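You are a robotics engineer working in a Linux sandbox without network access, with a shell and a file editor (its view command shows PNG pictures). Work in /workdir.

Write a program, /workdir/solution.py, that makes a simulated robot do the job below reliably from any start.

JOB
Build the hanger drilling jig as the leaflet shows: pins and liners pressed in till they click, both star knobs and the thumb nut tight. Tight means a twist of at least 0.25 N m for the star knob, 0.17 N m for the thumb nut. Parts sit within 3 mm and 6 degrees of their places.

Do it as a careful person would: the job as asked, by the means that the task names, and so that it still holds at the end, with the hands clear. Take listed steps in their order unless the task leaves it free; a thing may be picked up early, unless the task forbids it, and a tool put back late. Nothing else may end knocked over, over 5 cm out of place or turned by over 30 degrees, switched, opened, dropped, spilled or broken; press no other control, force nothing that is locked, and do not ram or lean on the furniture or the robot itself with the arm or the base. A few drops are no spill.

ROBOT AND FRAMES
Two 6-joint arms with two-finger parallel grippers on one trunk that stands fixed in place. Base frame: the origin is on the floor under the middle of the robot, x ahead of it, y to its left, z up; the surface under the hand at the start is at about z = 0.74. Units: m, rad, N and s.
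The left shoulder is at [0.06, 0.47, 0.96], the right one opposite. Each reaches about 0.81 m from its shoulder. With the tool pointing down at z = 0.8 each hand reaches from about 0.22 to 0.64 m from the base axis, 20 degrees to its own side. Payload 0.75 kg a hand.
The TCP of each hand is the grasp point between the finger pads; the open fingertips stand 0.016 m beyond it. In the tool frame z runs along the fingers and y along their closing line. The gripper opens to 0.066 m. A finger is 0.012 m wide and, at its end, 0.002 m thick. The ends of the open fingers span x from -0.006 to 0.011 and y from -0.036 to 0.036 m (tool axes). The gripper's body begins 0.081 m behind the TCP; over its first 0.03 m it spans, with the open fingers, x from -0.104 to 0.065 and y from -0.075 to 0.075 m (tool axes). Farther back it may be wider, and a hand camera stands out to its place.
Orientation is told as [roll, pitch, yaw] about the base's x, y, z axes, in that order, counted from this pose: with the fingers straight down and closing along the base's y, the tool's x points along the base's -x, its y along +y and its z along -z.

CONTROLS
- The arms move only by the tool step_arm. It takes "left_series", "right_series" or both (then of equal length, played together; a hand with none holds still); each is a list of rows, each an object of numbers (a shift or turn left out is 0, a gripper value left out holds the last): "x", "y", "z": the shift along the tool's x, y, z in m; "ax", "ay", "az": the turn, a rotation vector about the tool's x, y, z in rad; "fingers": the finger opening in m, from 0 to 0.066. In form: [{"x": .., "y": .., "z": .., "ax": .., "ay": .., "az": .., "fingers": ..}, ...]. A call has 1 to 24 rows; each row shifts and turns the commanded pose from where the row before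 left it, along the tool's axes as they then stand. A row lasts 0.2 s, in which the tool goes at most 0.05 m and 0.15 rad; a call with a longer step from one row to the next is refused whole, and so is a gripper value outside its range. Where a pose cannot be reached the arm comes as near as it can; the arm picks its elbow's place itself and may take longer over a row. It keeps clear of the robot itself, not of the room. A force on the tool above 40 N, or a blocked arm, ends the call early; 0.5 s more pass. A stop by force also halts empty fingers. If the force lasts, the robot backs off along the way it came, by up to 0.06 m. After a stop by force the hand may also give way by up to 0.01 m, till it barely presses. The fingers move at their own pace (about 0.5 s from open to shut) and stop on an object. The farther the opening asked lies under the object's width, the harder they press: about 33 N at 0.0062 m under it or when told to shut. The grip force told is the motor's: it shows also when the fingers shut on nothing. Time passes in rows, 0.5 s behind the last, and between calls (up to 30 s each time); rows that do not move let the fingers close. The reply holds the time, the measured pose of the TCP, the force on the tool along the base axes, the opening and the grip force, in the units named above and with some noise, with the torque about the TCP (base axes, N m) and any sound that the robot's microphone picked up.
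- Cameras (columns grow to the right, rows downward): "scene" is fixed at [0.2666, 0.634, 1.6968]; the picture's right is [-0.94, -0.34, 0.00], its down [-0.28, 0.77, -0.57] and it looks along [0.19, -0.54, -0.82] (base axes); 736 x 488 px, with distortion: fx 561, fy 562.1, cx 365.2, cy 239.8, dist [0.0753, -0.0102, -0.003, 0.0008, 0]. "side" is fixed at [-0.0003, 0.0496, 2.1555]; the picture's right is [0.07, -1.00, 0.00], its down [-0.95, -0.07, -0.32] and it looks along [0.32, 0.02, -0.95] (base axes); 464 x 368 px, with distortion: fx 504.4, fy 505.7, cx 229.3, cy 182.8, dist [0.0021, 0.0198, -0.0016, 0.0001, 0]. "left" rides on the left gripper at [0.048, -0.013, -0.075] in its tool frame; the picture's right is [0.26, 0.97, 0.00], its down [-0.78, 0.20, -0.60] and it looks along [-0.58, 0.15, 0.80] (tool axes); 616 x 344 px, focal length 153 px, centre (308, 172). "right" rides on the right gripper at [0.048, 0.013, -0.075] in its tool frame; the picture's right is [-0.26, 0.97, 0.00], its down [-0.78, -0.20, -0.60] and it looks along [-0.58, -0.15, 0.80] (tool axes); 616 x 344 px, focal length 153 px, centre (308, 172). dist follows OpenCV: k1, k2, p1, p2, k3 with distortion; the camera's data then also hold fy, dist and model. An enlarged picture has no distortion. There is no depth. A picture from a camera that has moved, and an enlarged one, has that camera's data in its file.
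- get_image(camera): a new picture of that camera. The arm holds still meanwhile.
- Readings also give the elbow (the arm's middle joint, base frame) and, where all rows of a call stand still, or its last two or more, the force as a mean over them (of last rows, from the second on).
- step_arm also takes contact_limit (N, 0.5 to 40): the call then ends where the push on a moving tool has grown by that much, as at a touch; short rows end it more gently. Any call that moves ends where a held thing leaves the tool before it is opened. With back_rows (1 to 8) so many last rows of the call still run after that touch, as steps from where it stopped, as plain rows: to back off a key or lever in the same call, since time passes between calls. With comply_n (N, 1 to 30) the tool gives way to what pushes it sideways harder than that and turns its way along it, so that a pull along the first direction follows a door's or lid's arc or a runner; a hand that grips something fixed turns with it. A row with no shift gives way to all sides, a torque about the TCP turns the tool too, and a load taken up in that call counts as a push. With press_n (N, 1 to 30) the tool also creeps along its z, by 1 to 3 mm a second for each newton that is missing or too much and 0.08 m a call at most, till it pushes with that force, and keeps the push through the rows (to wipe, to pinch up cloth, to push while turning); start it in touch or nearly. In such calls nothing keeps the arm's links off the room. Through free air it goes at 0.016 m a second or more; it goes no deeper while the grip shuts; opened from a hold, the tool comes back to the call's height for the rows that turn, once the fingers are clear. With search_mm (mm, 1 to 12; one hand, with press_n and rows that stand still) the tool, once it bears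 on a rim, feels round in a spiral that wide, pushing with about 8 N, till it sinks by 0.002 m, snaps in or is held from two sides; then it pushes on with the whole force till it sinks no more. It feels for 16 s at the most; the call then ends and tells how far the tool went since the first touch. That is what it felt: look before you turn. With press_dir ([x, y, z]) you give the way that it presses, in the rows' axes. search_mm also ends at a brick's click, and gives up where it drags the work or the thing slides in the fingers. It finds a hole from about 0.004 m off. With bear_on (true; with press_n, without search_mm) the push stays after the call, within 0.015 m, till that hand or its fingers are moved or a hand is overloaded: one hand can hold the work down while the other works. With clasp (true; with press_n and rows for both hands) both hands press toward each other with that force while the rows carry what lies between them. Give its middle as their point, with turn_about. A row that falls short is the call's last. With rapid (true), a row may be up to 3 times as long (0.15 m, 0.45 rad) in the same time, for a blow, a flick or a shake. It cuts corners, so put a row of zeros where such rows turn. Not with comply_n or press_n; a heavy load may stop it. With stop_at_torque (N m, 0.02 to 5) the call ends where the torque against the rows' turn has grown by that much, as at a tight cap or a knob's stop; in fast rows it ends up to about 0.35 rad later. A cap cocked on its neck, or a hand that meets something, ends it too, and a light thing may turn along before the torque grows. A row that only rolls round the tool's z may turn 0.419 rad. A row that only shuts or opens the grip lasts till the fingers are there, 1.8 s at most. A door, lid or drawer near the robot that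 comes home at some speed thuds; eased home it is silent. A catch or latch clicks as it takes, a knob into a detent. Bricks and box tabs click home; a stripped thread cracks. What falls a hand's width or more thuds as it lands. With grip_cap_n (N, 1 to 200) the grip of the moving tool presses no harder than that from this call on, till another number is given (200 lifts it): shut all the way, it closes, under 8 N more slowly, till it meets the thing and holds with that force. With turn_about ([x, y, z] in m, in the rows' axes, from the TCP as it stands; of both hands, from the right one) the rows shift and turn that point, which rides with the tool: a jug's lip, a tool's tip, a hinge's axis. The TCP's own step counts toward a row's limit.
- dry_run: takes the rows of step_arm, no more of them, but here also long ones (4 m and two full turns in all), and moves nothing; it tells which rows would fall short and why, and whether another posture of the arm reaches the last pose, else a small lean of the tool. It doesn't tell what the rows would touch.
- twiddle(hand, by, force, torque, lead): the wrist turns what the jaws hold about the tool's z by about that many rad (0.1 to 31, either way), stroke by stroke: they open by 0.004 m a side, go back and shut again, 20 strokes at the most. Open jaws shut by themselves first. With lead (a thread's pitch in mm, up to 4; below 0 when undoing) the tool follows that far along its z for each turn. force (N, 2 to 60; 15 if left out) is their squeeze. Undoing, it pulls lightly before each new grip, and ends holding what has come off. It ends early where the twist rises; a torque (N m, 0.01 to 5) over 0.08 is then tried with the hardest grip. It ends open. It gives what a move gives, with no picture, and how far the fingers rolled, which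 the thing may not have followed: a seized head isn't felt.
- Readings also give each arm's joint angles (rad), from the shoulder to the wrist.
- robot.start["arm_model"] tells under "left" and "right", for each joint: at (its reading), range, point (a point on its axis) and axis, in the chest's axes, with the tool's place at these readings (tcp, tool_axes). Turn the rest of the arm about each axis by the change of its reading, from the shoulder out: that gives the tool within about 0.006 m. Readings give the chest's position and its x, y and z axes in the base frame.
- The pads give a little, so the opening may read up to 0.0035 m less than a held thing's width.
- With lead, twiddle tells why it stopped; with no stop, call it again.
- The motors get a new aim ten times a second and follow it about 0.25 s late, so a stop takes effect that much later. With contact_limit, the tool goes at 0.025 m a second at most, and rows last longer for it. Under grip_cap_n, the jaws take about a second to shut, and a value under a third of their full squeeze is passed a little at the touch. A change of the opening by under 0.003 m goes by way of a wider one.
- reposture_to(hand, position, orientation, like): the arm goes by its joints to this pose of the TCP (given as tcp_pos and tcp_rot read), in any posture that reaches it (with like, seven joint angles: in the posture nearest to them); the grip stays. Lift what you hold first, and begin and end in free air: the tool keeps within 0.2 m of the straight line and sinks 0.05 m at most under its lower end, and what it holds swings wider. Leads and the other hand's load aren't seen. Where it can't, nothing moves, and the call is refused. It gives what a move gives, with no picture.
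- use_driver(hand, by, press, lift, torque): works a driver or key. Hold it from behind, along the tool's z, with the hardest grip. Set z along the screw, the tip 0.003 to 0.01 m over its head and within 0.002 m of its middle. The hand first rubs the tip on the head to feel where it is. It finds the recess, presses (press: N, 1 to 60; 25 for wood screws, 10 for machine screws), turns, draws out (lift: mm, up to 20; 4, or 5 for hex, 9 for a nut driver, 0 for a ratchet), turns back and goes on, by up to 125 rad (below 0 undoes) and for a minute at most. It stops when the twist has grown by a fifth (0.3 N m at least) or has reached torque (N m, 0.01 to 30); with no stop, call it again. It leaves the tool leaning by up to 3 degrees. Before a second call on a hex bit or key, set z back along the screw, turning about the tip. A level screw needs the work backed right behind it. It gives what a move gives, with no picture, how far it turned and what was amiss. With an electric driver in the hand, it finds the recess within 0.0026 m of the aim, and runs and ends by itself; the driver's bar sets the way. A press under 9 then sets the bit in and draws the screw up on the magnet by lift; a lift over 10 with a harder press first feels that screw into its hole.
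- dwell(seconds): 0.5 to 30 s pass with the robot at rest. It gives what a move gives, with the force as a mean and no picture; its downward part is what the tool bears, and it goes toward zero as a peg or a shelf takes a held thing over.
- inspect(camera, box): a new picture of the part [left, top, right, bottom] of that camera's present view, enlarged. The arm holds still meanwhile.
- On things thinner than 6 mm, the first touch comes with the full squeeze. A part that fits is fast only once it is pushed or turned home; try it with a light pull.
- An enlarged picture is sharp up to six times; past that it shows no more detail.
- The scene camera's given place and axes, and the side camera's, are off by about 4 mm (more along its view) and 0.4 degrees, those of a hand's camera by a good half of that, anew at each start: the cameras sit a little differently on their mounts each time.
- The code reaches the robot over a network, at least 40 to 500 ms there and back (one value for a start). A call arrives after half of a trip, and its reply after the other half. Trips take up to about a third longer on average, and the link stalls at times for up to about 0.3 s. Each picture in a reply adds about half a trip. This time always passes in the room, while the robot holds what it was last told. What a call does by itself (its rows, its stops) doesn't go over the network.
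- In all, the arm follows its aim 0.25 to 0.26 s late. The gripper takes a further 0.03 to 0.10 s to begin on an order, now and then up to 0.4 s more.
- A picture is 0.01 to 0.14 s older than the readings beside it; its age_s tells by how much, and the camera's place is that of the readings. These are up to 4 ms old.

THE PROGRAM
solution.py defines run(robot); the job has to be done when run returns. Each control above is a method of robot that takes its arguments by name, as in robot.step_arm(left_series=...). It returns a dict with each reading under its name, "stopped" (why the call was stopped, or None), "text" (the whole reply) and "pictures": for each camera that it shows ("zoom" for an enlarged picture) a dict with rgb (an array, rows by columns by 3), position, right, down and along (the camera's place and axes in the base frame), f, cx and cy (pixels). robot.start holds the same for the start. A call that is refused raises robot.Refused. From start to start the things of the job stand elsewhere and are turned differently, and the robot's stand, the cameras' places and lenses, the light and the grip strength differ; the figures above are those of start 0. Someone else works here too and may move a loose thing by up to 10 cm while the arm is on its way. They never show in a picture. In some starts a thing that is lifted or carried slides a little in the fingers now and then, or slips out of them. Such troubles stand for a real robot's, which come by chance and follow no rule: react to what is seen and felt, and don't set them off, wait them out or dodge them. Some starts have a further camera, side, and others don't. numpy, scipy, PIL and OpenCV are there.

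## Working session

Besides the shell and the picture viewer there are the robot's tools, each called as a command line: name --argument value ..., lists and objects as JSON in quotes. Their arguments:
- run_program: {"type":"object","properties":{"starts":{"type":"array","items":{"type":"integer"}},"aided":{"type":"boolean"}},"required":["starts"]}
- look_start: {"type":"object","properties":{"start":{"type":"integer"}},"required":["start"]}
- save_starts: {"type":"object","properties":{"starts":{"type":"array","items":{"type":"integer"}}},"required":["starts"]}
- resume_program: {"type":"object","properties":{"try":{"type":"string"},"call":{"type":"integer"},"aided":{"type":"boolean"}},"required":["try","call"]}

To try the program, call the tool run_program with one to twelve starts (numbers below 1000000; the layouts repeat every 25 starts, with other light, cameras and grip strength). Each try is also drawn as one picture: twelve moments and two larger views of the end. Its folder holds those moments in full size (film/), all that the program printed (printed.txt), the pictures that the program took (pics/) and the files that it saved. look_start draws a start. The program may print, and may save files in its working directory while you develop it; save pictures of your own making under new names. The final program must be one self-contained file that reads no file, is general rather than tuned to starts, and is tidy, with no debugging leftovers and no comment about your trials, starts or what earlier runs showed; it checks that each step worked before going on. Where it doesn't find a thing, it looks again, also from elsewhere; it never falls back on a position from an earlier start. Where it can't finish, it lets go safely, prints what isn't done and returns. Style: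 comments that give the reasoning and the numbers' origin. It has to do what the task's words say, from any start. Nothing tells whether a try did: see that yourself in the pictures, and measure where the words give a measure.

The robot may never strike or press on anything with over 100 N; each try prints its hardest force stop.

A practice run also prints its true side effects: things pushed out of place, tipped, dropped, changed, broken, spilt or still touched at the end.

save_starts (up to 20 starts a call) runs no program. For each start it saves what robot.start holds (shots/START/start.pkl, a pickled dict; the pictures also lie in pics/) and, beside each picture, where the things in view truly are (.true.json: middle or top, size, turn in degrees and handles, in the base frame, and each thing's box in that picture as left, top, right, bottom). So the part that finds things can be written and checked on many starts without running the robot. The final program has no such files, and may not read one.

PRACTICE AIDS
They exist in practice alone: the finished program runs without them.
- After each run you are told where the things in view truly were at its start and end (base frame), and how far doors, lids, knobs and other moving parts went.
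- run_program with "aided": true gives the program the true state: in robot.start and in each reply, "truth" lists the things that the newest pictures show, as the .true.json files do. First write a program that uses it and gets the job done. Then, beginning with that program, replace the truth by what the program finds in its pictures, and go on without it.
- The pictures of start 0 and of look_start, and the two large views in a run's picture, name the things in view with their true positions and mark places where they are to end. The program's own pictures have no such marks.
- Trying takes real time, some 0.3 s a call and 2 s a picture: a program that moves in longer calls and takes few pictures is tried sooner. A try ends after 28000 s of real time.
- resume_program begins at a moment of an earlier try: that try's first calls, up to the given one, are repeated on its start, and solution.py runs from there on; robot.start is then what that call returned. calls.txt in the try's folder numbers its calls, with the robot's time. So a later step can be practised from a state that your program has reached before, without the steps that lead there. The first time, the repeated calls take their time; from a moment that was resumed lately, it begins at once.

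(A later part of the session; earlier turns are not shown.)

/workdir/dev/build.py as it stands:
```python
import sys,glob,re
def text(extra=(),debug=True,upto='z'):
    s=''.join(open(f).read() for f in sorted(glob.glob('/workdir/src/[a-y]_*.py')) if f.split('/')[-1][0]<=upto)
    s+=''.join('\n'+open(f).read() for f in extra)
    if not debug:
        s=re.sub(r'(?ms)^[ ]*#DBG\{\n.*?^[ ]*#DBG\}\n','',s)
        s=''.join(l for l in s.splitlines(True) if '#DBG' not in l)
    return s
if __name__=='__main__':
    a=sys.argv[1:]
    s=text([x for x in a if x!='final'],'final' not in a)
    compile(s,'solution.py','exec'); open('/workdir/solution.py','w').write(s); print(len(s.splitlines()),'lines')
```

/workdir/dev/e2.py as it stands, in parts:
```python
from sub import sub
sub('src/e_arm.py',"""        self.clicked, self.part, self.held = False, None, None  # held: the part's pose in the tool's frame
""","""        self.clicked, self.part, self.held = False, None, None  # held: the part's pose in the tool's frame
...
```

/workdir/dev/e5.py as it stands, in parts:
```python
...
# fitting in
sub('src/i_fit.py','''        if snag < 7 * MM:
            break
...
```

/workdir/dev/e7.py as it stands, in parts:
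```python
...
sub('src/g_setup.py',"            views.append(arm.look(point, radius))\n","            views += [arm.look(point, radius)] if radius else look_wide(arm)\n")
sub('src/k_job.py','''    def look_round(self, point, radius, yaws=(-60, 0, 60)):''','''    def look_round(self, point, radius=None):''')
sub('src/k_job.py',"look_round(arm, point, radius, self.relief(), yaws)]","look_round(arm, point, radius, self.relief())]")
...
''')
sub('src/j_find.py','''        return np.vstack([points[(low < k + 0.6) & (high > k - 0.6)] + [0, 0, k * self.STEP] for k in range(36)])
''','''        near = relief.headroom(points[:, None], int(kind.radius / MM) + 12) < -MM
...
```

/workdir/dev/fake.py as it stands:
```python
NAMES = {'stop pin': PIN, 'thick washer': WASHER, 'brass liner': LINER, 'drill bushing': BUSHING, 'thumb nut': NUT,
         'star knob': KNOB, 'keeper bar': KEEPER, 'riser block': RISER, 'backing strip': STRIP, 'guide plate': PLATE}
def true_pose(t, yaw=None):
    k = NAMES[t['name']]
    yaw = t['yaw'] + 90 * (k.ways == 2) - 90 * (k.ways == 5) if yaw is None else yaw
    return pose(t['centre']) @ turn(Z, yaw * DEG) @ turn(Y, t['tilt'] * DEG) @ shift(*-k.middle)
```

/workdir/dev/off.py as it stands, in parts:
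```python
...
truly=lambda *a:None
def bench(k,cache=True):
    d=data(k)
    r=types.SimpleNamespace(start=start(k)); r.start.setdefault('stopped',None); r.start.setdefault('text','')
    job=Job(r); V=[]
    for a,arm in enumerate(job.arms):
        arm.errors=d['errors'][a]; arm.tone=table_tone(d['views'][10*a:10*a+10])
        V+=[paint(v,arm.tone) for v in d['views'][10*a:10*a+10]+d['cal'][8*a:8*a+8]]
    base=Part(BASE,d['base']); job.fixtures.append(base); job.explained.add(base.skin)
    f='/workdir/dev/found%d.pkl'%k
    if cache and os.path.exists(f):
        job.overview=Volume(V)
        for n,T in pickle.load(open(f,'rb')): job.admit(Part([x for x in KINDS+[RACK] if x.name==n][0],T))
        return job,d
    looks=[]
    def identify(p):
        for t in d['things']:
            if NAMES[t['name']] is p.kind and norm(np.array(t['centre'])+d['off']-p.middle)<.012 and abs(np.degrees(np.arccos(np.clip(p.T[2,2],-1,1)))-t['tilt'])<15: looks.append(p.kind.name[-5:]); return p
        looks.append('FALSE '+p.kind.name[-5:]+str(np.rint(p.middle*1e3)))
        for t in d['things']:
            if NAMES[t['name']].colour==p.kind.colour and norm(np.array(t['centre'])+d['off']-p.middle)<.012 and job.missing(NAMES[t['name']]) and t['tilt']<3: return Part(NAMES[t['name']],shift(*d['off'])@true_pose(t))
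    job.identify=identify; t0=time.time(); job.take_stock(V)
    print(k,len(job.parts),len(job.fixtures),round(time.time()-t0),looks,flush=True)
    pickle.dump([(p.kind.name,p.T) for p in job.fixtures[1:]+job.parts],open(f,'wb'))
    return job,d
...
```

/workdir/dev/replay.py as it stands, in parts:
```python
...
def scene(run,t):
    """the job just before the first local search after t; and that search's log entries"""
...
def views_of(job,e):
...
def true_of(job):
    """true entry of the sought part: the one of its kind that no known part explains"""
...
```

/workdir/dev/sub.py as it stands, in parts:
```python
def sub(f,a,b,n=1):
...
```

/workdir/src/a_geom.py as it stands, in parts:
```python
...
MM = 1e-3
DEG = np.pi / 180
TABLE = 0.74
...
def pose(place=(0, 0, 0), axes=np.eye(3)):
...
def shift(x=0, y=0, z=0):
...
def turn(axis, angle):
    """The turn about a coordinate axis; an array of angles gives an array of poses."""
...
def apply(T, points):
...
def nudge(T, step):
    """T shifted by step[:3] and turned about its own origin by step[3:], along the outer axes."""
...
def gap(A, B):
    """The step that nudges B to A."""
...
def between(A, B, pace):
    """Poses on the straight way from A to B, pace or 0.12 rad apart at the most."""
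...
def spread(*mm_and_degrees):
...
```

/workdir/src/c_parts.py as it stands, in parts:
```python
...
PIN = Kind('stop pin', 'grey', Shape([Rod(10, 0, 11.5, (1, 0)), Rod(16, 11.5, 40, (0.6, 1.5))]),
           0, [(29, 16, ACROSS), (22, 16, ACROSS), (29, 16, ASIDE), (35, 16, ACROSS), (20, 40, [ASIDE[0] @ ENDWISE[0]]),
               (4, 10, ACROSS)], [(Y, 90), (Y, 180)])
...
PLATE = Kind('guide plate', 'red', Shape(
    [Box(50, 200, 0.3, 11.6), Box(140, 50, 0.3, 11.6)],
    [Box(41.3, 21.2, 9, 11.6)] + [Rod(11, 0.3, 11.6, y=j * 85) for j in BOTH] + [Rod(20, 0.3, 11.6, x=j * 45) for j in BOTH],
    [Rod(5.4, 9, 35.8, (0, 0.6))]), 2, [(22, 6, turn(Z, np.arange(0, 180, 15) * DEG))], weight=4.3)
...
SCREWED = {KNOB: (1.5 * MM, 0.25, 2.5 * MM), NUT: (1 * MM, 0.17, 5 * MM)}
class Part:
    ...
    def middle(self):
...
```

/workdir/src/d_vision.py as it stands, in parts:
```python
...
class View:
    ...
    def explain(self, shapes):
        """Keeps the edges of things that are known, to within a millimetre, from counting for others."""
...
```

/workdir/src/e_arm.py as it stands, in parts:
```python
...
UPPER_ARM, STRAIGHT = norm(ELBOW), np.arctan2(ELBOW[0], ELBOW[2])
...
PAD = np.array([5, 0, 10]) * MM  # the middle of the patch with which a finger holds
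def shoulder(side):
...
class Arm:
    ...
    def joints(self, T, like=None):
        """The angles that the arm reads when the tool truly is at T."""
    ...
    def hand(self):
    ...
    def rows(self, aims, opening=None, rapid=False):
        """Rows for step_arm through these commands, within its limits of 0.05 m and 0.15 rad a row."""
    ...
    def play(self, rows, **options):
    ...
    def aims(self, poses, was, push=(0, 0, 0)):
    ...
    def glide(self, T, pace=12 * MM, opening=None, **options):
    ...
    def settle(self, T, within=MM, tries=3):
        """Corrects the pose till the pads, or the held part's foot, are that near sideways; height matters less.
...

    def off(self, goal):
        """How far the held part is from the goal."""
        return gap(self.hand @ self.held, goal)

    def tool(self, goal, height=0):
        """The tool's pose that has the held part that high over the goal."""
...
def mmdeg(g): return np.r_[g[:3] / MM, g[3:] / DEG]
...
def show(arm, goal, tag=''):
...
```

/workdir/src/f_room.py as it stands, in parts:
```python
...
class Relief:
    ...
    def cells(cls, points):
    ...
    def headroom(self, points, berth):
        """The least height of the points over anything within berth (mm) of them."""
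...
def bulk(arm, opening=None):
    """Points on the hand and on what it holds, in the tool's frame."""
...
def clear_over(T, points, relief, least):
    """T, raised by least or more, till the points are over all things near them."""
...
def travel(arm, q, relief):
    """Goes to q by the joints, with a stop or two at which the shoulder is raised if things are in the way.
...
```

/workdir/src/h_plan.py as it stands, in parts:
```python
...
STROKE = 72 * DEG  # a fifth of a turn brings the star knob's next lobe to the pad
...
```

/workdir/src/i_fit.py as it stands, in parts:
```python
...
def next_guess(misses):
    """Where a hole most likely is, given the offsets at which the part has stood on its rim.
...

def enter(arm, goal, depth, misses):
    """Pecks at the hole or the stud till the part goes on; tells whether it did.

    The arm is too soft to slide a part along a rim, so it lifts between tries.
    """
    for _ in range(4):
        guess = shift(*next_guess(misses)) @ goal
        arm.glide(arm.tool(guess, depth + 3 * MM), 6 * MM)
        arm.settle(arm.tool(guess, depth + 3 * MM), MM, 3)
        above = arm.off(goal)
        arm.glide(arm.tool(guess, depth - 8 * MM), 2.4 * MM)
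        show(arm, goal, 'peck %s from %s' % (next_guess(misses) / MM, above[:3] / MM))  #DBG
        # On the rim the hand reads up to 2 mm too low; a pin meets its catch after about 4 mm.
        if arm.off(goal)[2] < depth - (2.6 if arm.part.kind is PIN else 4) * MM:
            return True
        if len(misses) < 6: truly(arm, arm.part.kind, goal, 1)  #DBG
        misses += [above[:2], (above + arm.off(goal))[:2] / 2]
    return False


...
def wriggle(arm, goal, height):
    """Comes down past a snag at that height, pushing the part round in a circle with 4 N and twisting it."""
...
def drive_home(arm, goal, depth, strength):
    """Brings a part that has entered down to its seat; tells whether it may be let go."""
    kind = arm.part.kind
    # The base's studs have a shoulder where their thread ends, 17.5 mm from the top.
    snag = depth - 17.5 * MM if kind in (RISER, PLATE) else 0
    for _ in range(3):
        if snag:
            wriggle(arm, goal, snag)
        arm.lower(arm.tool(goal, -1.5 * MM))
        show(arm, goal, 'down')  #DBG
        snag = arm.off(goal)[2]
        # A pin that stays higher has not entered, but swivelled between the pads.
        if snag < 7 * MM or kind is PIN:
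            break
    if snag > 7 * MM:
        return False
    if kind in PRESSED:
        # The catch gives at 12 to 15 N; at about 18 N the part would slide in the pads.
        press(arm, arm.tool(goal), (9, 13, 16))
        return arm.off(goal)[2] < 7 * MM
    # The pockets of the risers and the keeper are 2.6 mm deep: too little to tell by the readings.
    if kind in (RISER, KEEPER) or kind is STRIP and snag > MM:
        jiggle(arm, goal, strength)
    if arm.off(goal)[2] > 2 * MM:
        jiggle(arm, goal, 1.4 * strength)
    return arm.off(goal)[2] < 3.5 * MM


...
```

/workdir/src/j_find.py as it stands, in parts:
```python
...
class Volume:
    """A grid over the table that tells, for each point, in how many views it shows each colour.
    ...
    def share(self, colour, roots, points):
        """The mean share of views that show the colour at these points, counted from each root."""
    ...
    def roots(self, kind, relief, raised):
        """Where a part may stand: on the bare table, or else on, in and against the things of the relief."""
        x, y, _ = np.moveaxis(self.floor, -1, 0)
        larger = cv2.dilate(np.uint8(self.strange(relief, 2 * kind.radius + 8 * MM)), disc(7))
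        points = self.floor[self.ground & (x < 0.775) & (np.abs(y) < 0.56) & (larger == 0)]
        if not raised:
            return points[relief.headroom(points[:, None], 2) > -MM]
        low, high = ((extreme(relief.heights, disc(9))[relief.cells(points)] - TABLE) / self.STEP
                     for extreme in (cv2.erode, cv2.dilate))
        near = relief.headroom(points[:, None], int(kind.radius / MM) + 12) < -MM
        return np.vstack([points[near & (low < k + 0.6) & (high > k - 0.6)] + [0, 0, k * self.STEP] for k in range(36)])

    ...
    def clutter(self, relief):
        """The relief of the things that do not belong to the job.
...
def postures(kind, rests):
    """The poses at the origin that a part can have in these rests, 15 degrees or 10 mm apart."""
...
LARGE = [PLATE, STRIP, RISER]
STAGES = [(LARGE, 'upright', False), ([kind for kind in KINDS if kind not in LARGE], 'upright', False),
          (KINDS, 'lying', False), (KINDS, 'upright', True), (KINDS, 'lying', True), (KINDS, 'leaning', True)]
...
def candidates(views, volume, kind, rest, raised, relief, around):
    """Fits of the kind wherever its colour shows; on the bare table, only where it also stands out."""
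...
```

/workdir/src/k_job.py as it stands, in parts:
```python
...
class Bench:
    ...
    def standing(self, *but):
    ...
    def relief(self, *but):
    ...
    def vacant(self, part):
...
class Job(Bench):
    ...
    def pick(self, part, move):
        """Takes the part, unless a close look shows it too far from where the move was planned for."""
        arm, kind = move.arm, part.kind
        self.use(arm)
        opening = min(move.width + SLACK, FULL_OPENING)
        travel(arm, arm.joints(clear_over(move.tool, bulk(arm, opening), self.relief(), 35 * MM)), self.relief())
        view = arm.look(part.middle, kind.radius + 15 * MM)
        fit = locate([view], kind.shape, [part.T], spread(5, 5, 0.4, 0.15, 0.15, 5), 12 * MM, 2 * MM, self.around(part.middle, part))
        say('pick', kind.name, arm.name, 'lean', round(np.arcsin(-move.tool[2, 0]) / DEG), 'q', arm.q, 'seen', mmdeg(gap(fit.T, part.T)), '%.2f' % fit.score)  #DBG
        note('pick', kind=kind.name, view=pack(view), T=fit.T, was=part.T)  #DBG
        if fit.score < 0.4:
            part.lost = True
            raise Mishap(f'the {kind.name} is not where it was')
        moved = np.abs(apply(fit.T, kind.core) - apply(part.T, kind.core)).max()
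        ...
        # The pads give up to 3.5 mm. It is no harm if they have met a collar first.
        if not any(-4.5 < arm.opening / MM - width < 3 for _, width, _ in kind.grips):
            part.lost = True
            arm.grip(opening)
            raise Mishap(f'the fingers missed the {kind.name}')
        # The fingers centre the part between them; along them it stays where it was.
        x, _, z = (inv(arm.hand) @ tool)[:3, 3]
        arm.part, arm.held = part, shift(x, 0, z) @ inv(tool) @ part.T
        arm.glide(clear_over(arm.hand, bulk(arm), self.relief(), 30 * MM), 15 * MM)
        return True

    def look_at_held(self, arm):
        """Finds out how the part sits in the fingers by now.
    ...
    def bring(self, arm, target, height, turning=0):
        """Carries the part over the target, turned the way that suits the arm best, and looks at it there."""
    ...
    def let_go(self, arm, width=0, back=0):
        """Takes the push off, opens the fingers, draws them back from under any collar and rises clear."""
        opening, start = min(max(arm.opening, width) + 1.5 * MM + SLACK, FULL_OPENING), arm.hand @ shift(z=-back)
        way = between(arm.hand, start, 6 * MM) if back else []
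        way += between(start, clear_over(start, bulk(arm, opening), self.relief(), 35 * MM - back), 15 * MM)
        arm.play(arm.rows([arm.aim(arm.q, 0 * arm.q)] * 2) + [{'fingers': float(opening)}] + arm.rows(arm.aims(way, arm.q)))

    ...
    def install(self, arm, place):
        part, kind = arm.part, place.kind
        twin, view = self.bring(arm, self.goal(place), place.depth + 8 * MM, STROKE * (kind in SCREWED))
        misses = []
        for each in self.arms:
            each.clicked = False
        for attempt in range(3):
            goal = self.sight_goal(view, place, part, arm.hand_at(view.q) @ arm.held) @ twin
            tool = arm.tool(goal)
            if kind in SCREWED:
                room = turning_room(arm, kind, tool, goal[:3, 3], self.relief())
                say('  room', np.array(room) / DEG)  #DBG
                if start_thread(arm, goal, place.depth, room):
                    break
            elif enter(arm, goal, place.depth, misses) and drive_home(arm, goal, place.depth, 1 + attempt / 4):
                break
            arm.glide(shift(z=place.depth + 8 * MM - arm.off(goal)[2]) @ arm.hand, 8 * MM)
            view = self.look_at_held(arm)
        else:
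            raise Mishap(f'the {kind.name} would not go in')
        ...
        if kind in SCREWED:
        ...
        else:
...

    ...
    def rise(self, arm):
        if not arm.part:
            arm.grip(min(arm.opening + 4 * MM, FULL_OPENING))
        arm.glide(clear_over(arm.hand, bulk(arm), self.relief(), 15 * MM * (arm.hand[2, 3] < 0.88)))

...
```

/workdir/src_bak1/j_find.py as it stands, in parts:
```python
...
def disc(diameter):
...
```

```bash
cd /workdir; cp -r src src_bak4; cat > /tmp/e1.py <<'E'
import sys; sys.path.insert(0,'/workdir/dev')
from sub import sub
sub('src/i_fit.py','''def enter(arm, goal, depth, misses):
    """Pecks at the hole or the stud till the part goes on; tells whether it did.

    The arm is too soft to slide a part along a rim, so it lifts between tries.
    """
    for _ in range(4):
        guess = shift(*next_guess(misses)) @ goal
        arm.glide(arm.tool(guess, depth + 3 * MM), 6 * MM)
        arm.settle(arm.tool(guess, depth + 3 * MM), MM, 3)
        above = arm.off(goal)
        arm.glide(arm.tool(guess, depth - 8 * MM), 2.4 * MM)
        show(arm, goal, 'peck %s from %s' % (next_guess(misses) / MM, above[:3] / MM))  #DBG
        # On the rim the hand reads up to 2 mm too low; a pin meets its catch after about 4 mm.
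        if arm.off(goal)[2] < depth - (2.6 if arm.part.kind is PIN else 4) * MM:
            return True
        if len(misses) < 6: truly(arm, arm.part.kind, goal, 1)  #DBG
        misses += [above[:2], (above + arm.off(goal))[:2] / 2]
    return False
''','''def rub(arm, goal, height):
    """Rubs the part over the rim in a spiral of 3 mm, bearing down with 4 N; an oblong one is also turned to and fro."""
    yaw = 1.5 * (arm.part.kind.ways == 2)
    poses = [arm.tool(nudge(goal, spread(r * np.cos(a), r * np.sin(a), 0, 0, 0, yaw * np.sin(1.7 * a))), height)
             for r, a in np.linspace((1, 0), (3, 6 * np.pi), 24)]
    arm.play(arm.rows(arm.aims(poses, arm.q, (0, 0, -4))))
    show(arm, goal, 'rubbed')  #DBG


def enter(arm, goal, depth, misses):
    """Pecks at the hole or the stud; tells whether the part went on.

    The arm is too soft to slide a part to a given spot, so it lifts between tries. From the third
    miss on it rubs as well. That swivels the part between the pads, so it is the call's last try.
    """
    # On the rim the hand reads up to 2 mm too low, and 5 mm with the plate on one stud. A pin meets its catch after 4 mm.
    entered = depth - {PIN: 2.6, PLATE: 5.5}.get(arm.part.kind, 4) * MM
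    while True:
        guess = shift(*next_guess(misses)) @ goal
        arm.glide(arm.tool(guess, depth + 3 * MM), 6 * MM)
        arm.settle(arm.tool(guess, depth + 3 * MM), MM, 3)
        above = arm.off(goal)
        arm.glide(arm.tool(guess, depth - 8 * MM), 2.4 * MM)
        show(arm, goal, 'peck %s from %s' % (next_guess(misses) / MM, above[:3] / MM))  #DBG
        if arm.off(goal)[2] < entered:
            return True
        misses += [above[:2], (above + arm.off(goal))[:2] / 2]
        if len(misses) > 4:
            rub(arm, guess, depth - MM)
            arm.glide(arm.tool(guess, depth - 8 * MM), 2.4 * MM)
            show(arm, goal, 'after')  #DBG
            return arm.off(goal)[2] < entered
''')
sub('src/i_fit.py','''        if snag:
            wriggle(arm, goal, snag)
        arm.lower''','''        if snag:
            wriggle(arm, goal, snag)
        # The plate swings aside if it is on one stud only.
        if norm(arm.off(goal)[:2]) > 7 * MM:
            return False
        arm.lower''')
sub('src/e_arm.py','''    def off(self, goal):''','''    def eased(self, T):
        """T, leant outwards about the pads if the elbow would be nearly straight: there friction alone reads 40 N."""
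        x, y, _ = T[:3, 3] - shoulder(self.side)[:3, 3]
        hinge = pose(apply(T, PAD)) @ turn(Z, np.arctan2(y, x))
        leant = hinge @ turn(Y, -np.arange(16) * DEG) @ inv(hinge) @ T
        return leant[np.minimum(self.joints(leant)[:, 2], STRAIGHT + 0.25).argmax()]

    def off(self, goal):''')
sub('src/k_job.py','''        travel(arm, arm.joints(clear_over(move.tool, bulk(arm, opening), self.relief(), 35 * MM)), self.relief())''',
'''        travel(arm, arm.joints(arm.eased(clear_over(move.tool, bulk(arm, opening), self.relief(), 35 * MM))), self.relief())''')
sub('src/k_job.py','''        arm.glide(clear_over(arm.hand, bulk(arm), self.relief(), 30 * MM), 15 * MM)
''','''        arm.glide(arm.eased(clear_over(arm.hand, bulk(arm), self.relief(), 30 * MM)), 15 * MM)
''')
sub('src/k_job.py','''between(start, clear_over(start, bulk(arm, opening), self.relief(), 35 * MM - back), 15 * MM)''',
'''between(start, arm.eased(clear_over(start, bulk(arm, opening), self.relief(), 35 * MM - back)), 15 * MM)''')
sub('src/k_job.py','''        arm.glide(clear_over(arm.hand, bulk(arm), self.relief(), 15 * MM * (arm.hand[2, 3] < 0.88)))''',
'''        arm.glide(arm.eased(clear_over(arm.hand, bulk(arm), self.relief(), 15 * MM * (arm.hand[2, 3] < 0.88))))''')
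sub('src/k_job.py','''        part, kind = arm.part, place.kind
        twin, view = self.bring(arm, self.goal(place), place.depth + 8 * MM, STROKE * (kind in SCREWED))
        misses = []
        for each in self.arms:
            each.clicked = False
        for attempt in range(3):
            goal =''','''        part, kind, misses = arm.part, place.kind, []
        for each in self.arms:
            each.clicked = False
        for attempt in range(6):
            twin, view = self.bring(arm, self.goal(place), place.depth + 8 * MM, STROKE * (kind in SCREWED))
            goal =''')
sub('src/k_job.py','''1 + attempt / 4):
                break
            arm.glide(shift(z=place.depth + 8 * MM - arm.off(goal)[2]) @ arm.hand, 8 * MM)
            view = self.look_at_held(arm)
''','''1 + attempt / 10):
                break
            arm.glide(arm.eased(shift(z=place.depth + 8 * MM - arm.off(goal)[2]) @ arm.hand), 8 * MM)
''')
sub('src/j_find.py','''        low, high = ((extreme(relief.heights, disc(9))[relief.cells(points)] - TABLE) / self.STEP''',
'''        # A large part need not be borne under its middle.
        span = disc(kind.radius / MM if kind in LARGE else 9)
        low, high = ((extreme(relief.heights, span)[relief.cells(points)] - TABLE) / self.STEP''')
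E
python3 /tmp/e1.py; sed -n 1,87p src/a_geom.py; cat dev/t_r3.py; cat dev/off.py
```

```text
"""Builds the hanger drilling jig.

The arms read their own pose some millimetres and degrees wrong, so each first calibrates itself
against the jig's base with its hand camera. Every thing is a small solid model whose outline is
fitted to the edges in a picture. That finds the parts, tells how a part sits in the fingers and
checks that it has come to its place. Poses are 4 x 4 matrices, in metres; sizes are given in mm.
"""
import functools
import itertools
import re
import pickle, time  #DBG

import cv2
import numpy as np
from numpy.linalg import inv, norm
from scipy.ndimage import binary_erosion, gaussian_filter
from scipy.optimize import least_squares
from scipy.spatial import ConvexHull
from scipy.spatial.transform import Rotation

MM = 1e-3
DEG = np.pi / 180
TABLE = 0.74
X, Y, Z = 0, 1, 2


# ---------------------------------------------------------------- poses

def pose(place=(0, 0, 0), axes=np.eye(3)):
    T = np.eye(4)
    T[:3, :3], T[:3, 3] = axes, place
    return T


def shift(x=0, y=0, z=0):
    return pose((x, y, z))


def turn(axis, angle):
    """The turn about a coordinate axis; an array of angles gives an array of poses."""
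    T = np.zeros(np.shape(angle) + (4, 4)) + np.eye(4)
    i, j = (axis + 1) % 3, (axis + 2) % 3
    T[..., i, i] = T[..., j, j] = np.cos(angle)
    T[..., j, i] = np.sin(angle)
    T[..., i, j] = -np.sin(angle)
    return T


def apply(T, points):
    return points @ np.swapaxes(T[..., :3, :3], -1, -2) + (T[:3, 3] if T.ndim == 2 else T[..., None, :3, 3])


def nudge(T, step):
    """T shifted by step[:3] and turned about its own origin by step[3:], along the outer axes."""
    return pose(T[:3, 3] + step[:3], cv2.Rodrigues(np.asarray(step[3:], float))[0] @ T[:3, :3])


def gap(A, B):
    """The step that nudges B to A."""
    return np.r_[A[:3, 3] - B[:3, 3], Rotation.from_matrix(A[:3, :3] @ B[:3, :3].T).as_rotvec()]


def between(A, B, pace):
    """Poses on the straight way from A to B, pace or 0.12 rad apart at the most."""
    step = gap(B, A)
    n = int(max(norm(step[:3]) / pace, norm(step[3:]) / 0.12)) + 1
    return [nudge(A, step * (k + 1) / n) for k in range(n)]


def spread(*mm_and_degrees):
    return np.array(mm_and_degrees) * [MM, MM, MM, DEG, DEG, DEG]


def wrap(angle, period=2 * np.pi):
    return (angle + period / 2) % period - period / 2


def grid(*axes):
    return np.stack(np.meshgrid(*axes, indexing='ij'), -1)


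DOWN = turn(Y, np.pi)


def leaning(yaw, lean):
    """The tool's axes with level jaws and the fingers leaning from straight down towards yaw."""
    return turn(Z, yaw) @ turn(Y, -lean) @ DOWN
from replay import *
cases=HARD+[('037_start261',800)]
if len(sys.argv)>1: cases=[cases[int(k)] for k in sys.argv[1:]]
for run,t in cases:
    job,later=scene(run,t); p,tilt=true_of(job); kind=job.sought
    V=views_of(job,later[0]); t0=time.time()
    for v in V: v.explain([(th.kind.shape,th.T) for th in job.fixtures+job.parts])
    ground=job.overview.ground & (job.clutter.headroom(job.overview.floor[:, :, None], 0) > -MM)
    vol=Volume(V,ground); out=['%s %d %s %d (%.0fs)'%(run[-3:],t,kind.name[-6:],tilt,time.time()-t0)]
    for kinds,rest,raised in STAGES[1:] if kind not in LARGE else STAGES:
        if kind not in kinds: continue
        t0=time.time(); F=candidates(V,vol,kind,rest,raised,job.standing(),job.around)
        good=[(s,q) for s,q in F if norm(q.middle-p)<.012]; bad=[s for s,q in F if norm(q.middle-p)>=.02 and job.vacant(q)]
        g=max(good,key=lambda x:x[0]) if good else None
        out.append('%s%s %s/%.2f %.0fs'%(rest[:3],'+'*raised,'%.2f@%d'%(g[0],np.degrees(np.arccos(g[1].T[2,2].clip(-1,1)))) if g else '-',max(bad+[0]),time.time()-t0))
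    print(' | '.join(out),flush=True)
from data import *
import time,types
SKIP_PRESS=lambda *a:False
truly=lambda *a:None
def bench(k,cache=True):
    d=data(k)
    r=types.SimpleNamespace(start=start(k)); r.start.setdefault('stopped',None); r.start.setdefault('text','')
    job=Job(r); V=[]
    for a,arm in enumerate(job.arms):
        arm.errors=d['errors'][a]; arm.tone=table_tone(d['views'][10*a:10*a+10])
        V+=[paint(v,arm.tone) for v in d['views'][10*a:10*a+10]+d['cal'][8*a:8*a+8]]
    base=Part(BASE,d['base']); job.fixtures.append(base); job.explained.add(base.skin)
    f='/workdir/dev/found%d.pkl'%k
    if cache and os.path.exists(f):
        job.overview=Volume(V)
        for n,T in pickle.load(open(f,'rb')): job.admit(Part([x for x in KINDS+[RACK] if x.name==n][0],T))
        return job,d
    looks=[]
    def identify(p):
        for t in d['things']:
            if NAMES[t['name']] is p.kind and norm(np.array(t['centre'])+d['off']-p.middle)<.012 and abs(np.degrees(np.arccos(np.clip(p.T[2,2],-1,1)))-t['tilt'])<15: looks.append(p.kind.name[-5:]); return p
        looks.append('FALSE '+p.kind.name[-5:]+str(np.rint(p.middle*1e3)))
        for t in d['things']:
            if NAMES[t['name']].colour==p.kind.colour and norm(np.array(t['centre'])+d['off']-p.middle)<.012 and job.missing(NAMES[t['name']]) and t['tilt']<3: return Part(NAMES[t['name']],shift(*d['off'])@true_pose(t))
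    job.identify=identify; t0=time.time(); job.take_stock(V)
    print(k,len(job.parts),len(job.fixtures),round(time.time()-t0),looks,flush=True)
    pickle.dump([(p.kind.name,p.T) for p in job.fixtures[1:]+job.parts],open(f,'wb'))
    return job,d
if __name__=='__main__':
    for k in map(int,sys.argv[1:]): bench(k,False)
```

```bash
cd /workdir/dev; export OMP_NUM_THREADS=1; cat > t_r6.py <<'E'
from replay import *
import resource
run,t=sys.argv[1],float(sys.argv[2])
job,later=scene(run,t); p,tilt=true_of(job); kind=job.sought; print(kind.name,p,tilt,[e['tag'] for e in later])
V=views_of(job,later[0]); t0=time.time()
for v in V: v.explain([(th.kind.shape,th.T) for th in job.fixtures+job.parts])
ground=job.overview.ground & (job.clutter.headroom(job.overview.floor[:, :, None], 0) > -MM)
vol=Volume(V,ground)
for kinds,rest,raised in STAGES:
    if kind not in kinds: continue
    t0=time.time(); F=candidates(V,vol,kind,rest,raised,job.standing(),job.around)
    F.sort(key=lambda f:-f[0])
    print(rest,raised,'%.0fs'%(time.time()-t0),[('%.2f'%s,np.rint((q.middle-p)*1e3),job.vacant(q)) for s,q in F[:3]],resource.getrusage(0).ru_maxrss//1000,flush=True)
E
timeout 550 python3 t_r6.py 039_start288 1500
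```

```text
guide plate [ 0.54 -0.04  0.82] 0 ['local', 'identify', 'identify', 'identify', 'identify', 'resurvey', 'resurvey']
upright False 0s [] 348
lying False 0s [] 348
upright True 86s [('0.73', array([-1.,  1.,  0.]), True), ('0.73', array([-1.,  1.,  0.]), True), ('0.73', array([-1.,  1.,  0.]), True)] 367
lying True 0s [] 367
```

```bash
cd /workdir/dev; export OMP_NUM_THREADS=1; cat > t_r7.py <<'E'
from replay import *
run,t=sys.argv[1],float(sys.argv[2])
job,later=scene(run,t); p,tilt=true_of(job); kind=job.sought
V=views_of(job,later[0])
ground=job.overview.ground & (job.clutter.headroom(job.overview.floor[:, :, None], 0) > -MM)
vol=Volume(V,ground); roots=vol.roots(kind,job.standing(),True); print(len(roots),len(postures(kind,kind.leans)))
for T in postures(kind,kind.rests[:1])[::2]+postures(kind,kind.leans)[::25]:
    t0=time.time()
    core = apply(T, kind.core); core = core[np.argsort(core[:, 2], kind='stable')[-len(core) // 4:]]
    at=roots[vol.share(kind.colour,roots,core[::len(core)//4])>.3]; t1=time.time()
    ins=vol.share(kind.colour,at,core); print(mmdeg(gap(T,np.eye(4)))[3:],len(at),(ins>.45).sum(),(ins>.7).sum(),'%.2f'%ins.max(),np.rint(1e3*(at[ins.argmax()]-p)),'%.2f %.2f'%(t1-t0,time.time()-t1))
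E
timeout 550 python3 t_r7.py 039_start288 1500; sed -n '/^def sweep/,/^def locate/p' ../src/d_vision.py
```

```text
538453 378
[0. 0. 0.] 87401 43866 10773 0.94 [ 14.  21. -76.] 0.04 0.02
[ 0.    0.   11.49] 88985 46265 6425 0.84 [  5.   0. -79.] 0.04 0.02
[ 0.    0.   22.99] 90589 47375 3343 0.83 [-10.  -6. -76.] 0.04 0.02
[ 0.    0.   34.48] 91410 45272 1723 0.83 [ -7.   3. -82.] 0.04 0.02
[ 0.    0.   45.97] 91216 41638 526 0.76 [ -7.  12. -82.] 0.04 0.02
[ 0.    0.   57.46] 91875 37572 2186 0.81 [ 17.  18. -76.] 0.04 0.02
[ 0.    0.   68.96] 91230 33687 2804 0.85 [ 17.  30. -79.] 0.04 0.02
[ 0.    0.   80.45] 91244 32712 2919 0.82 [  8.  21. -73.] 0.04 0.02
[ 0.    0.   91.94] 89695 33782 1792 0.81 [ 32.  12. -82.] 0.04 0.02
[  0.     0.   103.43] 86691 37523 385 0.76 [ 26.  12. -73.] 0.04 0.02
[  0.     0.   114.93] 83020 40641 68 0.73 [ 47. -18. -55.] 0.04 0.02
[  0.     0.   126.42] 81835 43063 608 0.75 [ 44. -21. -46.] 0.04 0.02
[  0.     0.   137.91] 82615 44206 2004 0.78 [ 41. -36. -76.] 0.04 0.02
[  0.    0.  149.4] 84060 42460 6345 0.87 [ 38. -27. -79.] 0.04 0.02
[  0.    0.  160.9] 85168 40898 10883 0.98 [  5.  -3. -31.] 0.04 0.02
[  0.     0.   172.39] 85218 41506 11816 1.00 [  5.   0. -25.] 0.04 0.02
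[ 0. 15.  0.] 71674 40010 13054 0.99 [ 23.   9. -40.] 0.04 0.01
[-18.78   6.16 142.62] 72994 37899 11759 0.87 [ -7.  81. -76.] 0.04 0.02
[  9.51  12.93 -72.25] 69480 34429 5591 0.83 [ 26.  27. -43.] 0.04 0.01
[-18.03  26.26  67.29] 69261 26600 3912 0.87 [ -1.  24. -64.] 0.04 0.02
[  38.33   11.21 -143.06] 71135 31004 3049 0.87 [-46. -21. -82.] 0.03 0.01
[ 0.98 29.99 -3.64] 61726 32388 12425 1.00 [ 26.   0. -82.] 0.03 0.01
[-53.48  20.58 129.11] 71446 37946 8093 0.92 [ 8. 93.  5.] 0.03 0.01
[ 30.69  37.61 -74.1 ] 71226 34605 3725 0.87 [ 32. -21.   2.] 0.03 0.01
[  4.77  20.02 152.06] 59485 44607 25895 1.00 [ 20.  66. -82.] 0.04 0.01
[ 13.45  -8.26 -62.76] 60253 42251 23447 1.00 [-55. -39. -82.] 0.04 0.01
[12.44 10.54 80.03] 55639 42999 25450 1.00 [ 56.  -3. -82.] 0.04 0.01
[  13.83  -35.88 -133.92] 77699 54175 27444 1.00 [-61.  36. -82.] 0.03 0.02
[29.97  1.52  5.69] 71863 51448 27011 1.00 [ -10. -117.  -82.] 0.03 0.01
[ 16.65  57.05 137.73] 77772 59980 33601 1.00 [ 38.  33. -37.] 0.04 0.02
[ 39.34 -26.98 -65.13] 85523 61619 32830 1.00 [-46. -18. -43.] 0.04 0.02
[38.3  29.27 70.67] 71934 53002 29632 1.00 [ 50.  -9. -37.] 0.04 0.01
def sweep(views, shape, T, shifts, coarse, others=()):
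    """How well the outline agrees with the edges for each shift of T, to within coarse metres."""
    total, count = np.zeros(len(shifts)), 0
    for view in views:
        points, _, normals = view.outline(shape, T, others)
        if len(points) >= 12:
            cell = int(np.clip(coarse * view.f / norm(points.mean(0) - view.T[:3, 3]), 2, 8))
            every = len(points) // 150 + 1
            points, normals = points[::every], normals[::every]
            total += view.agreement(view.pixel(points + shifts[:, None]), normals, cell).sum(1)
            count += len(points)
    return total / max(count, 1)


def peaks(scores, shifts, apart, most):
    """The indices of the best scores whose shifts lie apart."""
    scores, found = scores.copy(), []
    while len(found) < most and scores.max(initial=0) > 0:
        found.append(scores.argmax())
        scores[norm(shifts - shifts[found[-1]], axis=1) < apart] = 0
    return found


def level_shifts(reach, step):
    steps = np.arange(-reach, reach + step / 2, step)
    return grid(steps, steps, [0]).reshape(-1, 3)


def locate(views, shape, guesses, sigma, reach, step, others=(), most=3, axes=np.eye(3)):
```

```bash
cd /workdir; python3 dev/build.py dev/fake.py dev/x11.py; cd dev; OMP_NUM_THREADS=1 python3 - <<'E'
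from off import *
job,d=bench(0)
arm=job.arms[0]; arm.q=np.array([0.815,1.161,0.41,0.031,1.162,0.09])
for dz in (0,.02,.06):
    T=shift(z=dz)@arm.hand; E=arm.eased(T); print(mmdeg(gap(E,T)),arm.joints(T)[2],arm.joints(E)[2])
E
```

```text
2265 lines
[-0.13  0.14  0.01 -0.73 -0.69  0.  ] 0.4099999980657898 0.4993181202023675
[-0.27  0.28  0.02 -1.45 -1.38  0.  ] 0.31103514188042114 0.5217248697292275
[-0.4   0.42  0.02 -2.18 -2.07  0.  ] 0.19409595162459412 0.4478194504352322
```

run_program --starts '[303,313,314,315,316,317]' --aided true

```text
start 303: the program ran to its end; ended at 3588 s after 2326 calls; force stops 2, the hardest at 48 N; side effects: none; picture: runs/040_start303/film.png
truly, at the start (base frame, m): backing strip middle [0.423, 0.078, 0.746], turned -177.0 degrees; guide plate middle [0.539, 0.26, 0.758], turned -3.0 degrees; riser block middle [0.623, 0.151, 0.764], turned 90.0 degrees; thick washer middle [0.381, -0.278, 0.744], turned 145.0 degrees; drill bushing middle [0.393, -0.216, 0.758], turned -169.0 degrees; riser block middle [0.379, 0.234, 0.764], turned -94.0 degrees; thick washer middle [0.542, -0.382, 0.744], turned -96.0 degrees; drill bushing middle [0.586, 0.016, 0.764], turned -100.0 degrees; keeper bar middle [0.333, -0.009, 0.751], turned 29.0 degrees; stop pin middle [0.441, 0.077, 0.772], turned -39.0 degrees; star knob middle [0.553, -0.322, 0.754], turned 123.0 degrees; brass liner middle [0.315, -0.079, 0.75], turned -54.0 degrees; stop pin middle [0.459, -0.194, 0.76], turned -143.0 degrees; star knob middle [0.4, -0.121, 0.754], turned 9.0 degrees; brass liner middle [0.673, -0.312, 0.75], turned 160.0 degrees; thumb nut middle [0.426, -0.039, 0.749], turned 7.0 degrees
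truly, at the end (base frame, m): backing strip middle [0.423, 0.078, 0.746], turned -177.0 degrees; guide plate middle [0.539, 0.26, 0.758], turned -3.0 degrees; riser block middle [0.623, 0.151, 0.764], turned 90.0 degrees; thick washer middle [0.381, -0.278, 0.744], turned 145.0 degrees; drill bushing middle [0.393, -0.216, 0.758], turned -169.0 degrees; riser block middle [0.379, 0.234, 0.764], turned -94.0 degrees; thick washer middle [0.542, -0.382, 0.744], turned -96.0 degrees; drill bushing middle [0.381, -0.068, 0.758], turned -100.0 degrees; keeper bar middle [0.333, -0.009, 0.751], turned 29.0 degrees; stop pin middle [0.639, 0.065, 0.766], turned 83.0 degrees; star knob middle [0.553, -0.322, 0.754], turned 123.0 degrees; brass liner middle [0.315, -0.079, 0.75], turned -54.0 degrees; stop pin middle [0.353, -0.1, 0.76], turned 45.0 degrees; star knob middle [0.404, -0.116, 0.754], turned 30.0 degrees; brass liner middle [0.673, -0.312, 0.75], turned 160.0 degrees; thumb nut middle [0.426, -0.039, 0.749], turned 7.0 degrees
Trying again: the stop pin sits badly in the fingers.
Trying again: the stop pin sits badly in the fingers.
Trying again: the right arm was stopped (stopped in row 10 (right hand): the force on the tool passed its limit at 42 N (the readings are from after the stop); the commanded pose is now the measured one).
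Trying again: the stop pin sits badly in the fingers.
Trying again: the stop pin slipped out.
Trying again: the stop pin would not go in.
Trying again: the right arm was stopped (stopped in row 10 (right hand): the force on the tool passed its limit at 48 N (the readings are from after the stop); the commanded pose is now the measured one).
Trying again: the stop pin would not go in.
Trying again: the stop pin sits badly in the fingers.
Trying again: the stop pin would not go in.
Trying again: the stop pin would not go in.
Trying again: the stop pin would not go in.
Trying again: the stop pin would not go in.
Trying again: the stop pin sits badly in the fingers.
Trying again: the stop pin would not go in.
Trying again: the stop pin would not go in.
Trying again: the stop pin would not go in.
Trying again: the stop pin would not go in.
Trying again: the stop pin would not go in.
Trying again: the stop pin would not go in.
Trying again: the stop pin would not go in.
Giving up: too many tries.
Not done: stop pin, backing strip, riser, riser, guide plate, washer, washer, star knob, star knob, liner, liner, bushing, bushing, keeper bar, thumb nut.
sim 3588 real 5402

start 313: the program ran to its end; ended at 1272 s after 784 calls; force stops 0; side effects: none; picture: runs/040_start313/film.png
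truly, at the start (base frame, m): backing strip middle [0.358, -0.033, 0.746], turned 12.0 degrees; guide plate middle [0.498, 0.169, 0.758], turned -10.0 degrees; riser block middle [0.336, 0.131, 0.764], turned 40.0 degrees; thick washer middle [0.318, -0.381, 0.744], turned 77.0 degrees; drill bushing middle [0.615, -0.003, 0.758], turned 74.0 degrees; riser block middle [0.3, 0.273, 0.764], turned -93.0 degrees; thick washer middle [0.278, 0.013, 0.744], turned 110.0 degrees; drill bushing middle [0.299, -0.143, 0.758], turned 10.0 degrees; keeper bar middle [0.312, -0.309, 0.751], turned -36.0 degrees; stop pin middle [0.534, -0.183, 0.748], turned -180.0 degrees; star knob middle [0.682, -0.237, 0.754], turned -166.0 degrees; brass liner middle [0.377, -0.158, 0.75], turned -69.0 degrees; stop pin middle [0.486, -0.031, 0.766], turned 134.0 degrees; star knob middle [0.365, -0.236, 0.754], turned -76.0 degrees; brass liner middle [0.474, -0.366, 0.75], turned -37.0 degrees; thumb nut middle [0.373, -0.39, 0.749], turned -179.0 degrees
truly, at the end (base frame, m): backing strip middle [0.52, -0.03, 0.752], turned -90.0 degrees; guide plate middle [0.521, -0.031, 0.822], turned -90.0 degrees; riser block middle [0.519, -0.115, 0.779], turned 90.0 degrees; thick washer middle [0.52, -0.115, 0.82], turned 37.0 degrees; drill bushing middle [0.566, -0.031, 0.824], turned 38.0 degrees; riser block middle [0.519, 0.056, 0.779], turned -90.0 degrees; thick washer middle [0.52, 0.055, 0.82], turned -171.0 degrees; drill bushing middle [0.476, -0.03, 0.824], turned 46.0 degrees; keeper bar middle [0.52, -0.031, 0.824], turned 90.0 degrees; stop pin middle [0.59, -0.074, 0.766], turned -18.0 degrees; star knob middle [0.52, -0.116, 0.838], turned 26.0 degrees; brass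 liner middle [0.566, -0.031, 0.814], turned -34.0 degrees; stop pin middle [0.59, 0.015, 0.766], turned -178.0 degrees; star knob middle [0.52, 0.054, 0.838], turned 24.0 degrees; brass liner middle [0.476, -0.031, 0.814], turned 79.0 degrees; thumb nut middle [0.521, -0.031, 0.843], turned -94.0 degrees
Trying again: the bushing slipped out.
The jig is built.
sim 1272 real 2360

start 314: the program ran to its end; ended at 1318 s after 833 calls; force stops 0; side effects: none; picture: runs/040_start314/film.png
truly, at the start (base frame, m): backing strip middle [0.35, 0.185, 0.746], turned -4.0 degrees; guide plate middle [0.497, 0.4, 0.758], turned 1.0 degrees; riser block middle [0.306, 0.301, 0.764], turned -159.0 degrees; thick washer middle [0.262, -0.275, 0.744], turned 123.0 degrees; drill bushing middle [0.62, 0.066, 0.758], turned 61.0 degrees; riser block middle [0.5, 0.286, 0.764], turned -48.0 degrees; thick washer middle [0.62, -0.229, 0.744], turned 27.0 degrees; drill bushing middle [0.343, -0.197, 0.758], turned 21.0 degrees; keeper bar middle [0.356, 0.015, 0.751], turned -92.0 degrees; stop pin middle [0.352, -0.118, 0.76], turned 55.0 degrees; star knob middle [0.334, 0.072, 0.754], turned -114.0 degrees; brass liner middle [0.27, 0.144, 0.75], turned -160.0 degrees; stop pin middle [0.575, -0.242, 0.76], turned 118.0 degrees; star knob middle [0.413, 0.158, 0.754], turned 88.0 degrees; brass liner middle [0.38, -0.059, 0.75], turned 149.0 degrees; thumb nut middle [0.323, -0.045, 0.749], turned -118.0 degrees
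truly, at the end (base frame, m): backing strip middle [0.52, 0.12, 0.752], turned 90.0 degrees; guide plate middle [0.52, 0.119, 0.822], turned -90.0 degrees; riser block middle [0.52, 0.035, 0.779], turned -89.0 degrees; thick washer middle [0.521, 0.035, 0.82], turned -34.0 degrees; drill bushing middle [0.565, 0.12, 0.824], turned -82.0 degrees; riser block middle [0.519, 0.204, 0.779], turned -90.0 degrees; thick washer middle [0.52, 0.205, 0.82], turned 27.0 degrees; drill bushing middle [0.475, 0.119, 0.824], turned 78.0 degrees; keeper bar middle [0.52, 0.119, 0.824], turned -90.0 degrees; stop pin middle [0.591, 0.166, 0.766], turned 141.0 degrees; star knob middle [0.519, 0.034, 0.838], turned -62.0 degrees; brass liner middle [0.565, 0.119, 0.814], turned 163.0 degrees; stop pin middle [0.59, 0.075, 0.766], turned -136.0 degrees; star knob middle [0.52, 0.206, 0.838], turned 168.0 degrees; brass liner middle [0.475, 0.119, 0.814], turned 43.0 degrees; thumb nut middle [0.52, 0.119, 0.843], turned -111.0 degrees
Trying again: the riser would not go in.
Trying again: the liner slipped out.
Trying again: the bushing is not where it was.
The jig is built.
sim 1318 real 2414

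start 315: the program ran to its end; ended at 1155 s after 719 calls; force stops 0; side effects: none; picture: runs/040_start315/film.png
truly, at the start (base frame, m): backing strip middle [0.323, 0.099, 0.746], turned 72.0 degrees; guide plate middle [0.537, 0.198, 0.758], turned -99.0 degrees; riser block middle [0.411, 0.221, 0.764], turned -15.0 degrees; thick washer middle [0.405, -0.018, 0.744], turned 9.0 degrees; drill bushing middle [0.335, -0.142, 0.758], turned 84.0 degrees; riser block middle [0.324, 0.221, 0.764], turned -84.0 degrees; thick washer middle [0.423, -0.35, 0.744], turned 17.0 degrees; drill bushing middle [0.394, -0.12, 0.758], turned 169.0 degrees; keeper bar middle [0.308, -0.233, 0.751], turned 109.0 degrees; stop pin middle [0.41, -0.189, 0.76], turned -91.0 degrees; star knob middle [0.508, -0.406, 0.754], turned -39.0 degrees; brass liner middle [0.341, 0.078, 0.762], turned 59.0 degrees; stop pin middle [0.621, -0.134, 0.76], turned 143.0 degrees; star knob middle [0.722, -0.328, 0.754], turned 165.0 degrees; brass liner middle [0.615, -0.381, 0.75], turned 113.0 degrees; thumb nut middle [0.499, -0.169, 0.749], turned -63.0 degrees
truly, at the end (base frame, m): backing strip middle [0.52, -0.03, 0.752], turned 90.0 degrees; guide plate middle [0.521, -0.031, 0.822], turned -90.0 degrees; riser block middle [0.52, -0.115, 0.779], turned 89.0 degrees; thick washer middle [0.52, 0.055, 0.82], turned -2.0 degrees; drill bushing middle [0.476, -0.031, 0.824], turned 156.0 degrees; riser block middle [0.519, 0.056, 0.779], turned -90.0 degrees; thick washer middle [0.52, -0.115, 0.82], turned -96.0 degrees; drill bushing middle [0.565, -0.03, 0.824], turned 101.0 degrees; keeper bar middle [0.52, -0.031, 0.824], turned -90.0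 degrees; stop pin middle [0.589, -0.075, 0.766], turned 114.0 degrees; star knob middle [0.521, -0.115, 0.838], turned 77.0 degrees; brass liner middle [0.566, -0.031, 0.814], turned -3.0 degrees; stop pin middle [0.59, 0.015, 0.766], turned 119.0 degrees; star knob middle [0.519, 0.054, 0.838], turned -49.0 degrees; brass liner middle [0.476, -0.031, 0.814], turned -132.0 degrees; thumb nut middle [0.521, -0.031, 0.843], turned -120.0 degrees
Trying again: the washer slipped out.
The jig is built.
sim 1155 real 2136

start 316: the program ran to its end; ended at 1286 s after 825 calls; force stops 0; side effects: none; picture: runs/040_start316/film.png
truly, at the start (base frame, m): backing strip middle [0.309, 0.192, 0.746], turned -177.0 degrees; guide plate middle [0.517, 0.27, 0.758], turned -32.0 degrees; riser block middle [0.313, 0.35, 0.764], turned 96.0 degrees; thick washer middle [0.391, 0.121, 0.744], turned 135.0 degrees; drill bushing middle [0.473, -0.189, 0.763], turned -53.0 degrees; riser block middle [0.399, 0.009, 0.764], turned -15.0 degrees; thick washer middle [0.398, -0.069, 0.744], turned 3.0 degrees; drill bushing middle [0.488, -0.058, 0.758], turned -88.0 degrees; keeper bar middle [0.402, -0.266, 0.751], turned -61.0 degrees; stop pin middle [0.579, -0.245, 0.76], turned -30.0 degrees; star knob middle [0.373, -0.202, 0.754], turned -94.0 degrees; brass liner middle [0.347, -0.001, 0.75], turned 66.0 degrees; stop pin middle [0.563, -0.08, 0.76], turned 99.0 degrees; star knob middle [0.509, -0.311, 0.754], turned 36.0 degrees; brass liner middle [0.682, -0.174, 0.75], turned -146.0 degrees; thumb nut middle [0.268, -0.133, 0.749], turned 144.0 degrees
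truly, at the end (base frame, m): backing strip middle [0.52, 0.07, 0.752], turned -90.0 degrees; guide plate middle [0.52, 0.07, 0.822], turned -90.0 degrees; riser block middle [0.52, 0.155, 0.779], turned 90.0 degrees; thick washer middle [0.52, 0.155, 0.82], turned 137.0 degrees; drill bushing middle [0.475, 0.07, 0.824], turned 20.0 degrees; riser block middle [0.52, -0.015, 0.779], turned -91.0 degrees; thick washer middle [0.52, -0.015, 0.82], turned 44.0 degrees; drill bushing middle [0.565, 0.071, 0.824], turned -67.0 degrees; keeper bar middle [0.519, 0.071, 0.824], turned -89.0 degrees; stop pin middle [0.59, 0.026, 0.766], turned -52.0 degrees; star knob middle [0.521, 0.155, 0.838], turned 101.0 degrees; brass liner middle [0.565, 0.07, 0.814], turned 146.0 degrees; stop pin middle [0.589, 0.115, 0.766], turned 102.0 degrees; star knob middle [0.519, -0.014, 0.838], turned -125.0 degrees; brass liner middle [0.475, 0.07, 0.814], turned -25.0 degrees; thumb nut middle [0.52, 0.07, 0.843], turned 171.0 degrees
Trying again: the fingers missed the washer.
Trying again: the liner sits badly in the fingers.
The jig is built.
sim 1286 real 2469

start 317: the program ran to its end; ended at 1459 s after 909 calls; force stops 0; side effects: none; picture: runs/040_start317/film.png
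truly, at the start (base frame, m): backing strip middle [0.406, 0.042, 0.746], turned 2.0 degrees; guide plate middle [0.58, 0.309, 0.758], turned 7.0 degrees; riser block middle [0.387, 0.268, 0.764], turned 97.0 degrees; thick washer middle [0.433, -0.082, 0.744], turned -146.0 degrees; drill bushing middle [0.601, -0.058, 0.758], turned 91.0 degrees; riser block middle [0.312, 0.116, 0.764], turned 179.0 degrees; thick washer middle [0.483, -0.278, 0.744], turned -160.0 degrees; drill bushing middle [0.413, -0.134, 0.758], turned 18.0 degrees; keeper bar middle [0.402, -0.203, 0.751], turned 83.0 degrees; stop pin middle [0.49, -0.075, 0.76], turned -115.0 degrees; star knob middle [0.408, -0.281, 0.754], turned 118.0 degrees; brass liner middle [0.468, 0.119, 0.75], turned 59.0 degrees; stop pin middle [0.452, 0.019, 0.76], turned 112.0 degrees; star knob middle [0.332, -0.069, 0.754], turned -64.0 degrees; brass liner middle [0.357, 0.032, 0.75], turned -14.0 degrees; thumb nut middle [0.566, -0.253, 0.749], turned -142.0 degrees
truly, at the end (base frame, m): backing strip middle [0.57, 0.07, 0.752], turned 90.0 degrees; guide plate middle [0.571, 0.069, 0.822], turned -90.0 degrees; riser block middle [0.57, 0.155, 0.779], turned 90.0 degrees; thick washer middle [0.57, 0.155, 0.82], turned -148.0 degrees; drill bushing middle [0.616, 0.069, 0.824], turned 97.0 degrees; riser block middle [0.57, -0.015, 0.779], turned 90.0 degrees; thick washer middle [0.57, -0.015, 0.82], turned -101.0 degrees; drill bushing middle [0.526, 0.069, 0.824], turned 15.0 degrees; keeper bar middle [0.571, 0.07, 0.824], turned 91.0 degrees; stop pin middle [0.64, 0.025, 0.766], turned -82.0 degrees; star knob middle [0.569, -0.016, 0.838], turned -52.0 degrees; brass liner middle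 [0.616, 0.069, 0.814], turned 24.0 degrees; stop pin middle [0.64, 0.115, 0.766], turned -158.0 degrees; star knob middle [0.571, 0.155, 0.838], turned 82.0 degrees; brass liner middle [0.526, 0.069, 0.814], turned 90.0 degrees; thumb nut middle [0.571, 0.069, 0.843], turned 158.0 degrees
Trying again: the guide plate is not where it was.
The jig is built.
sim 1459 real 2761
```

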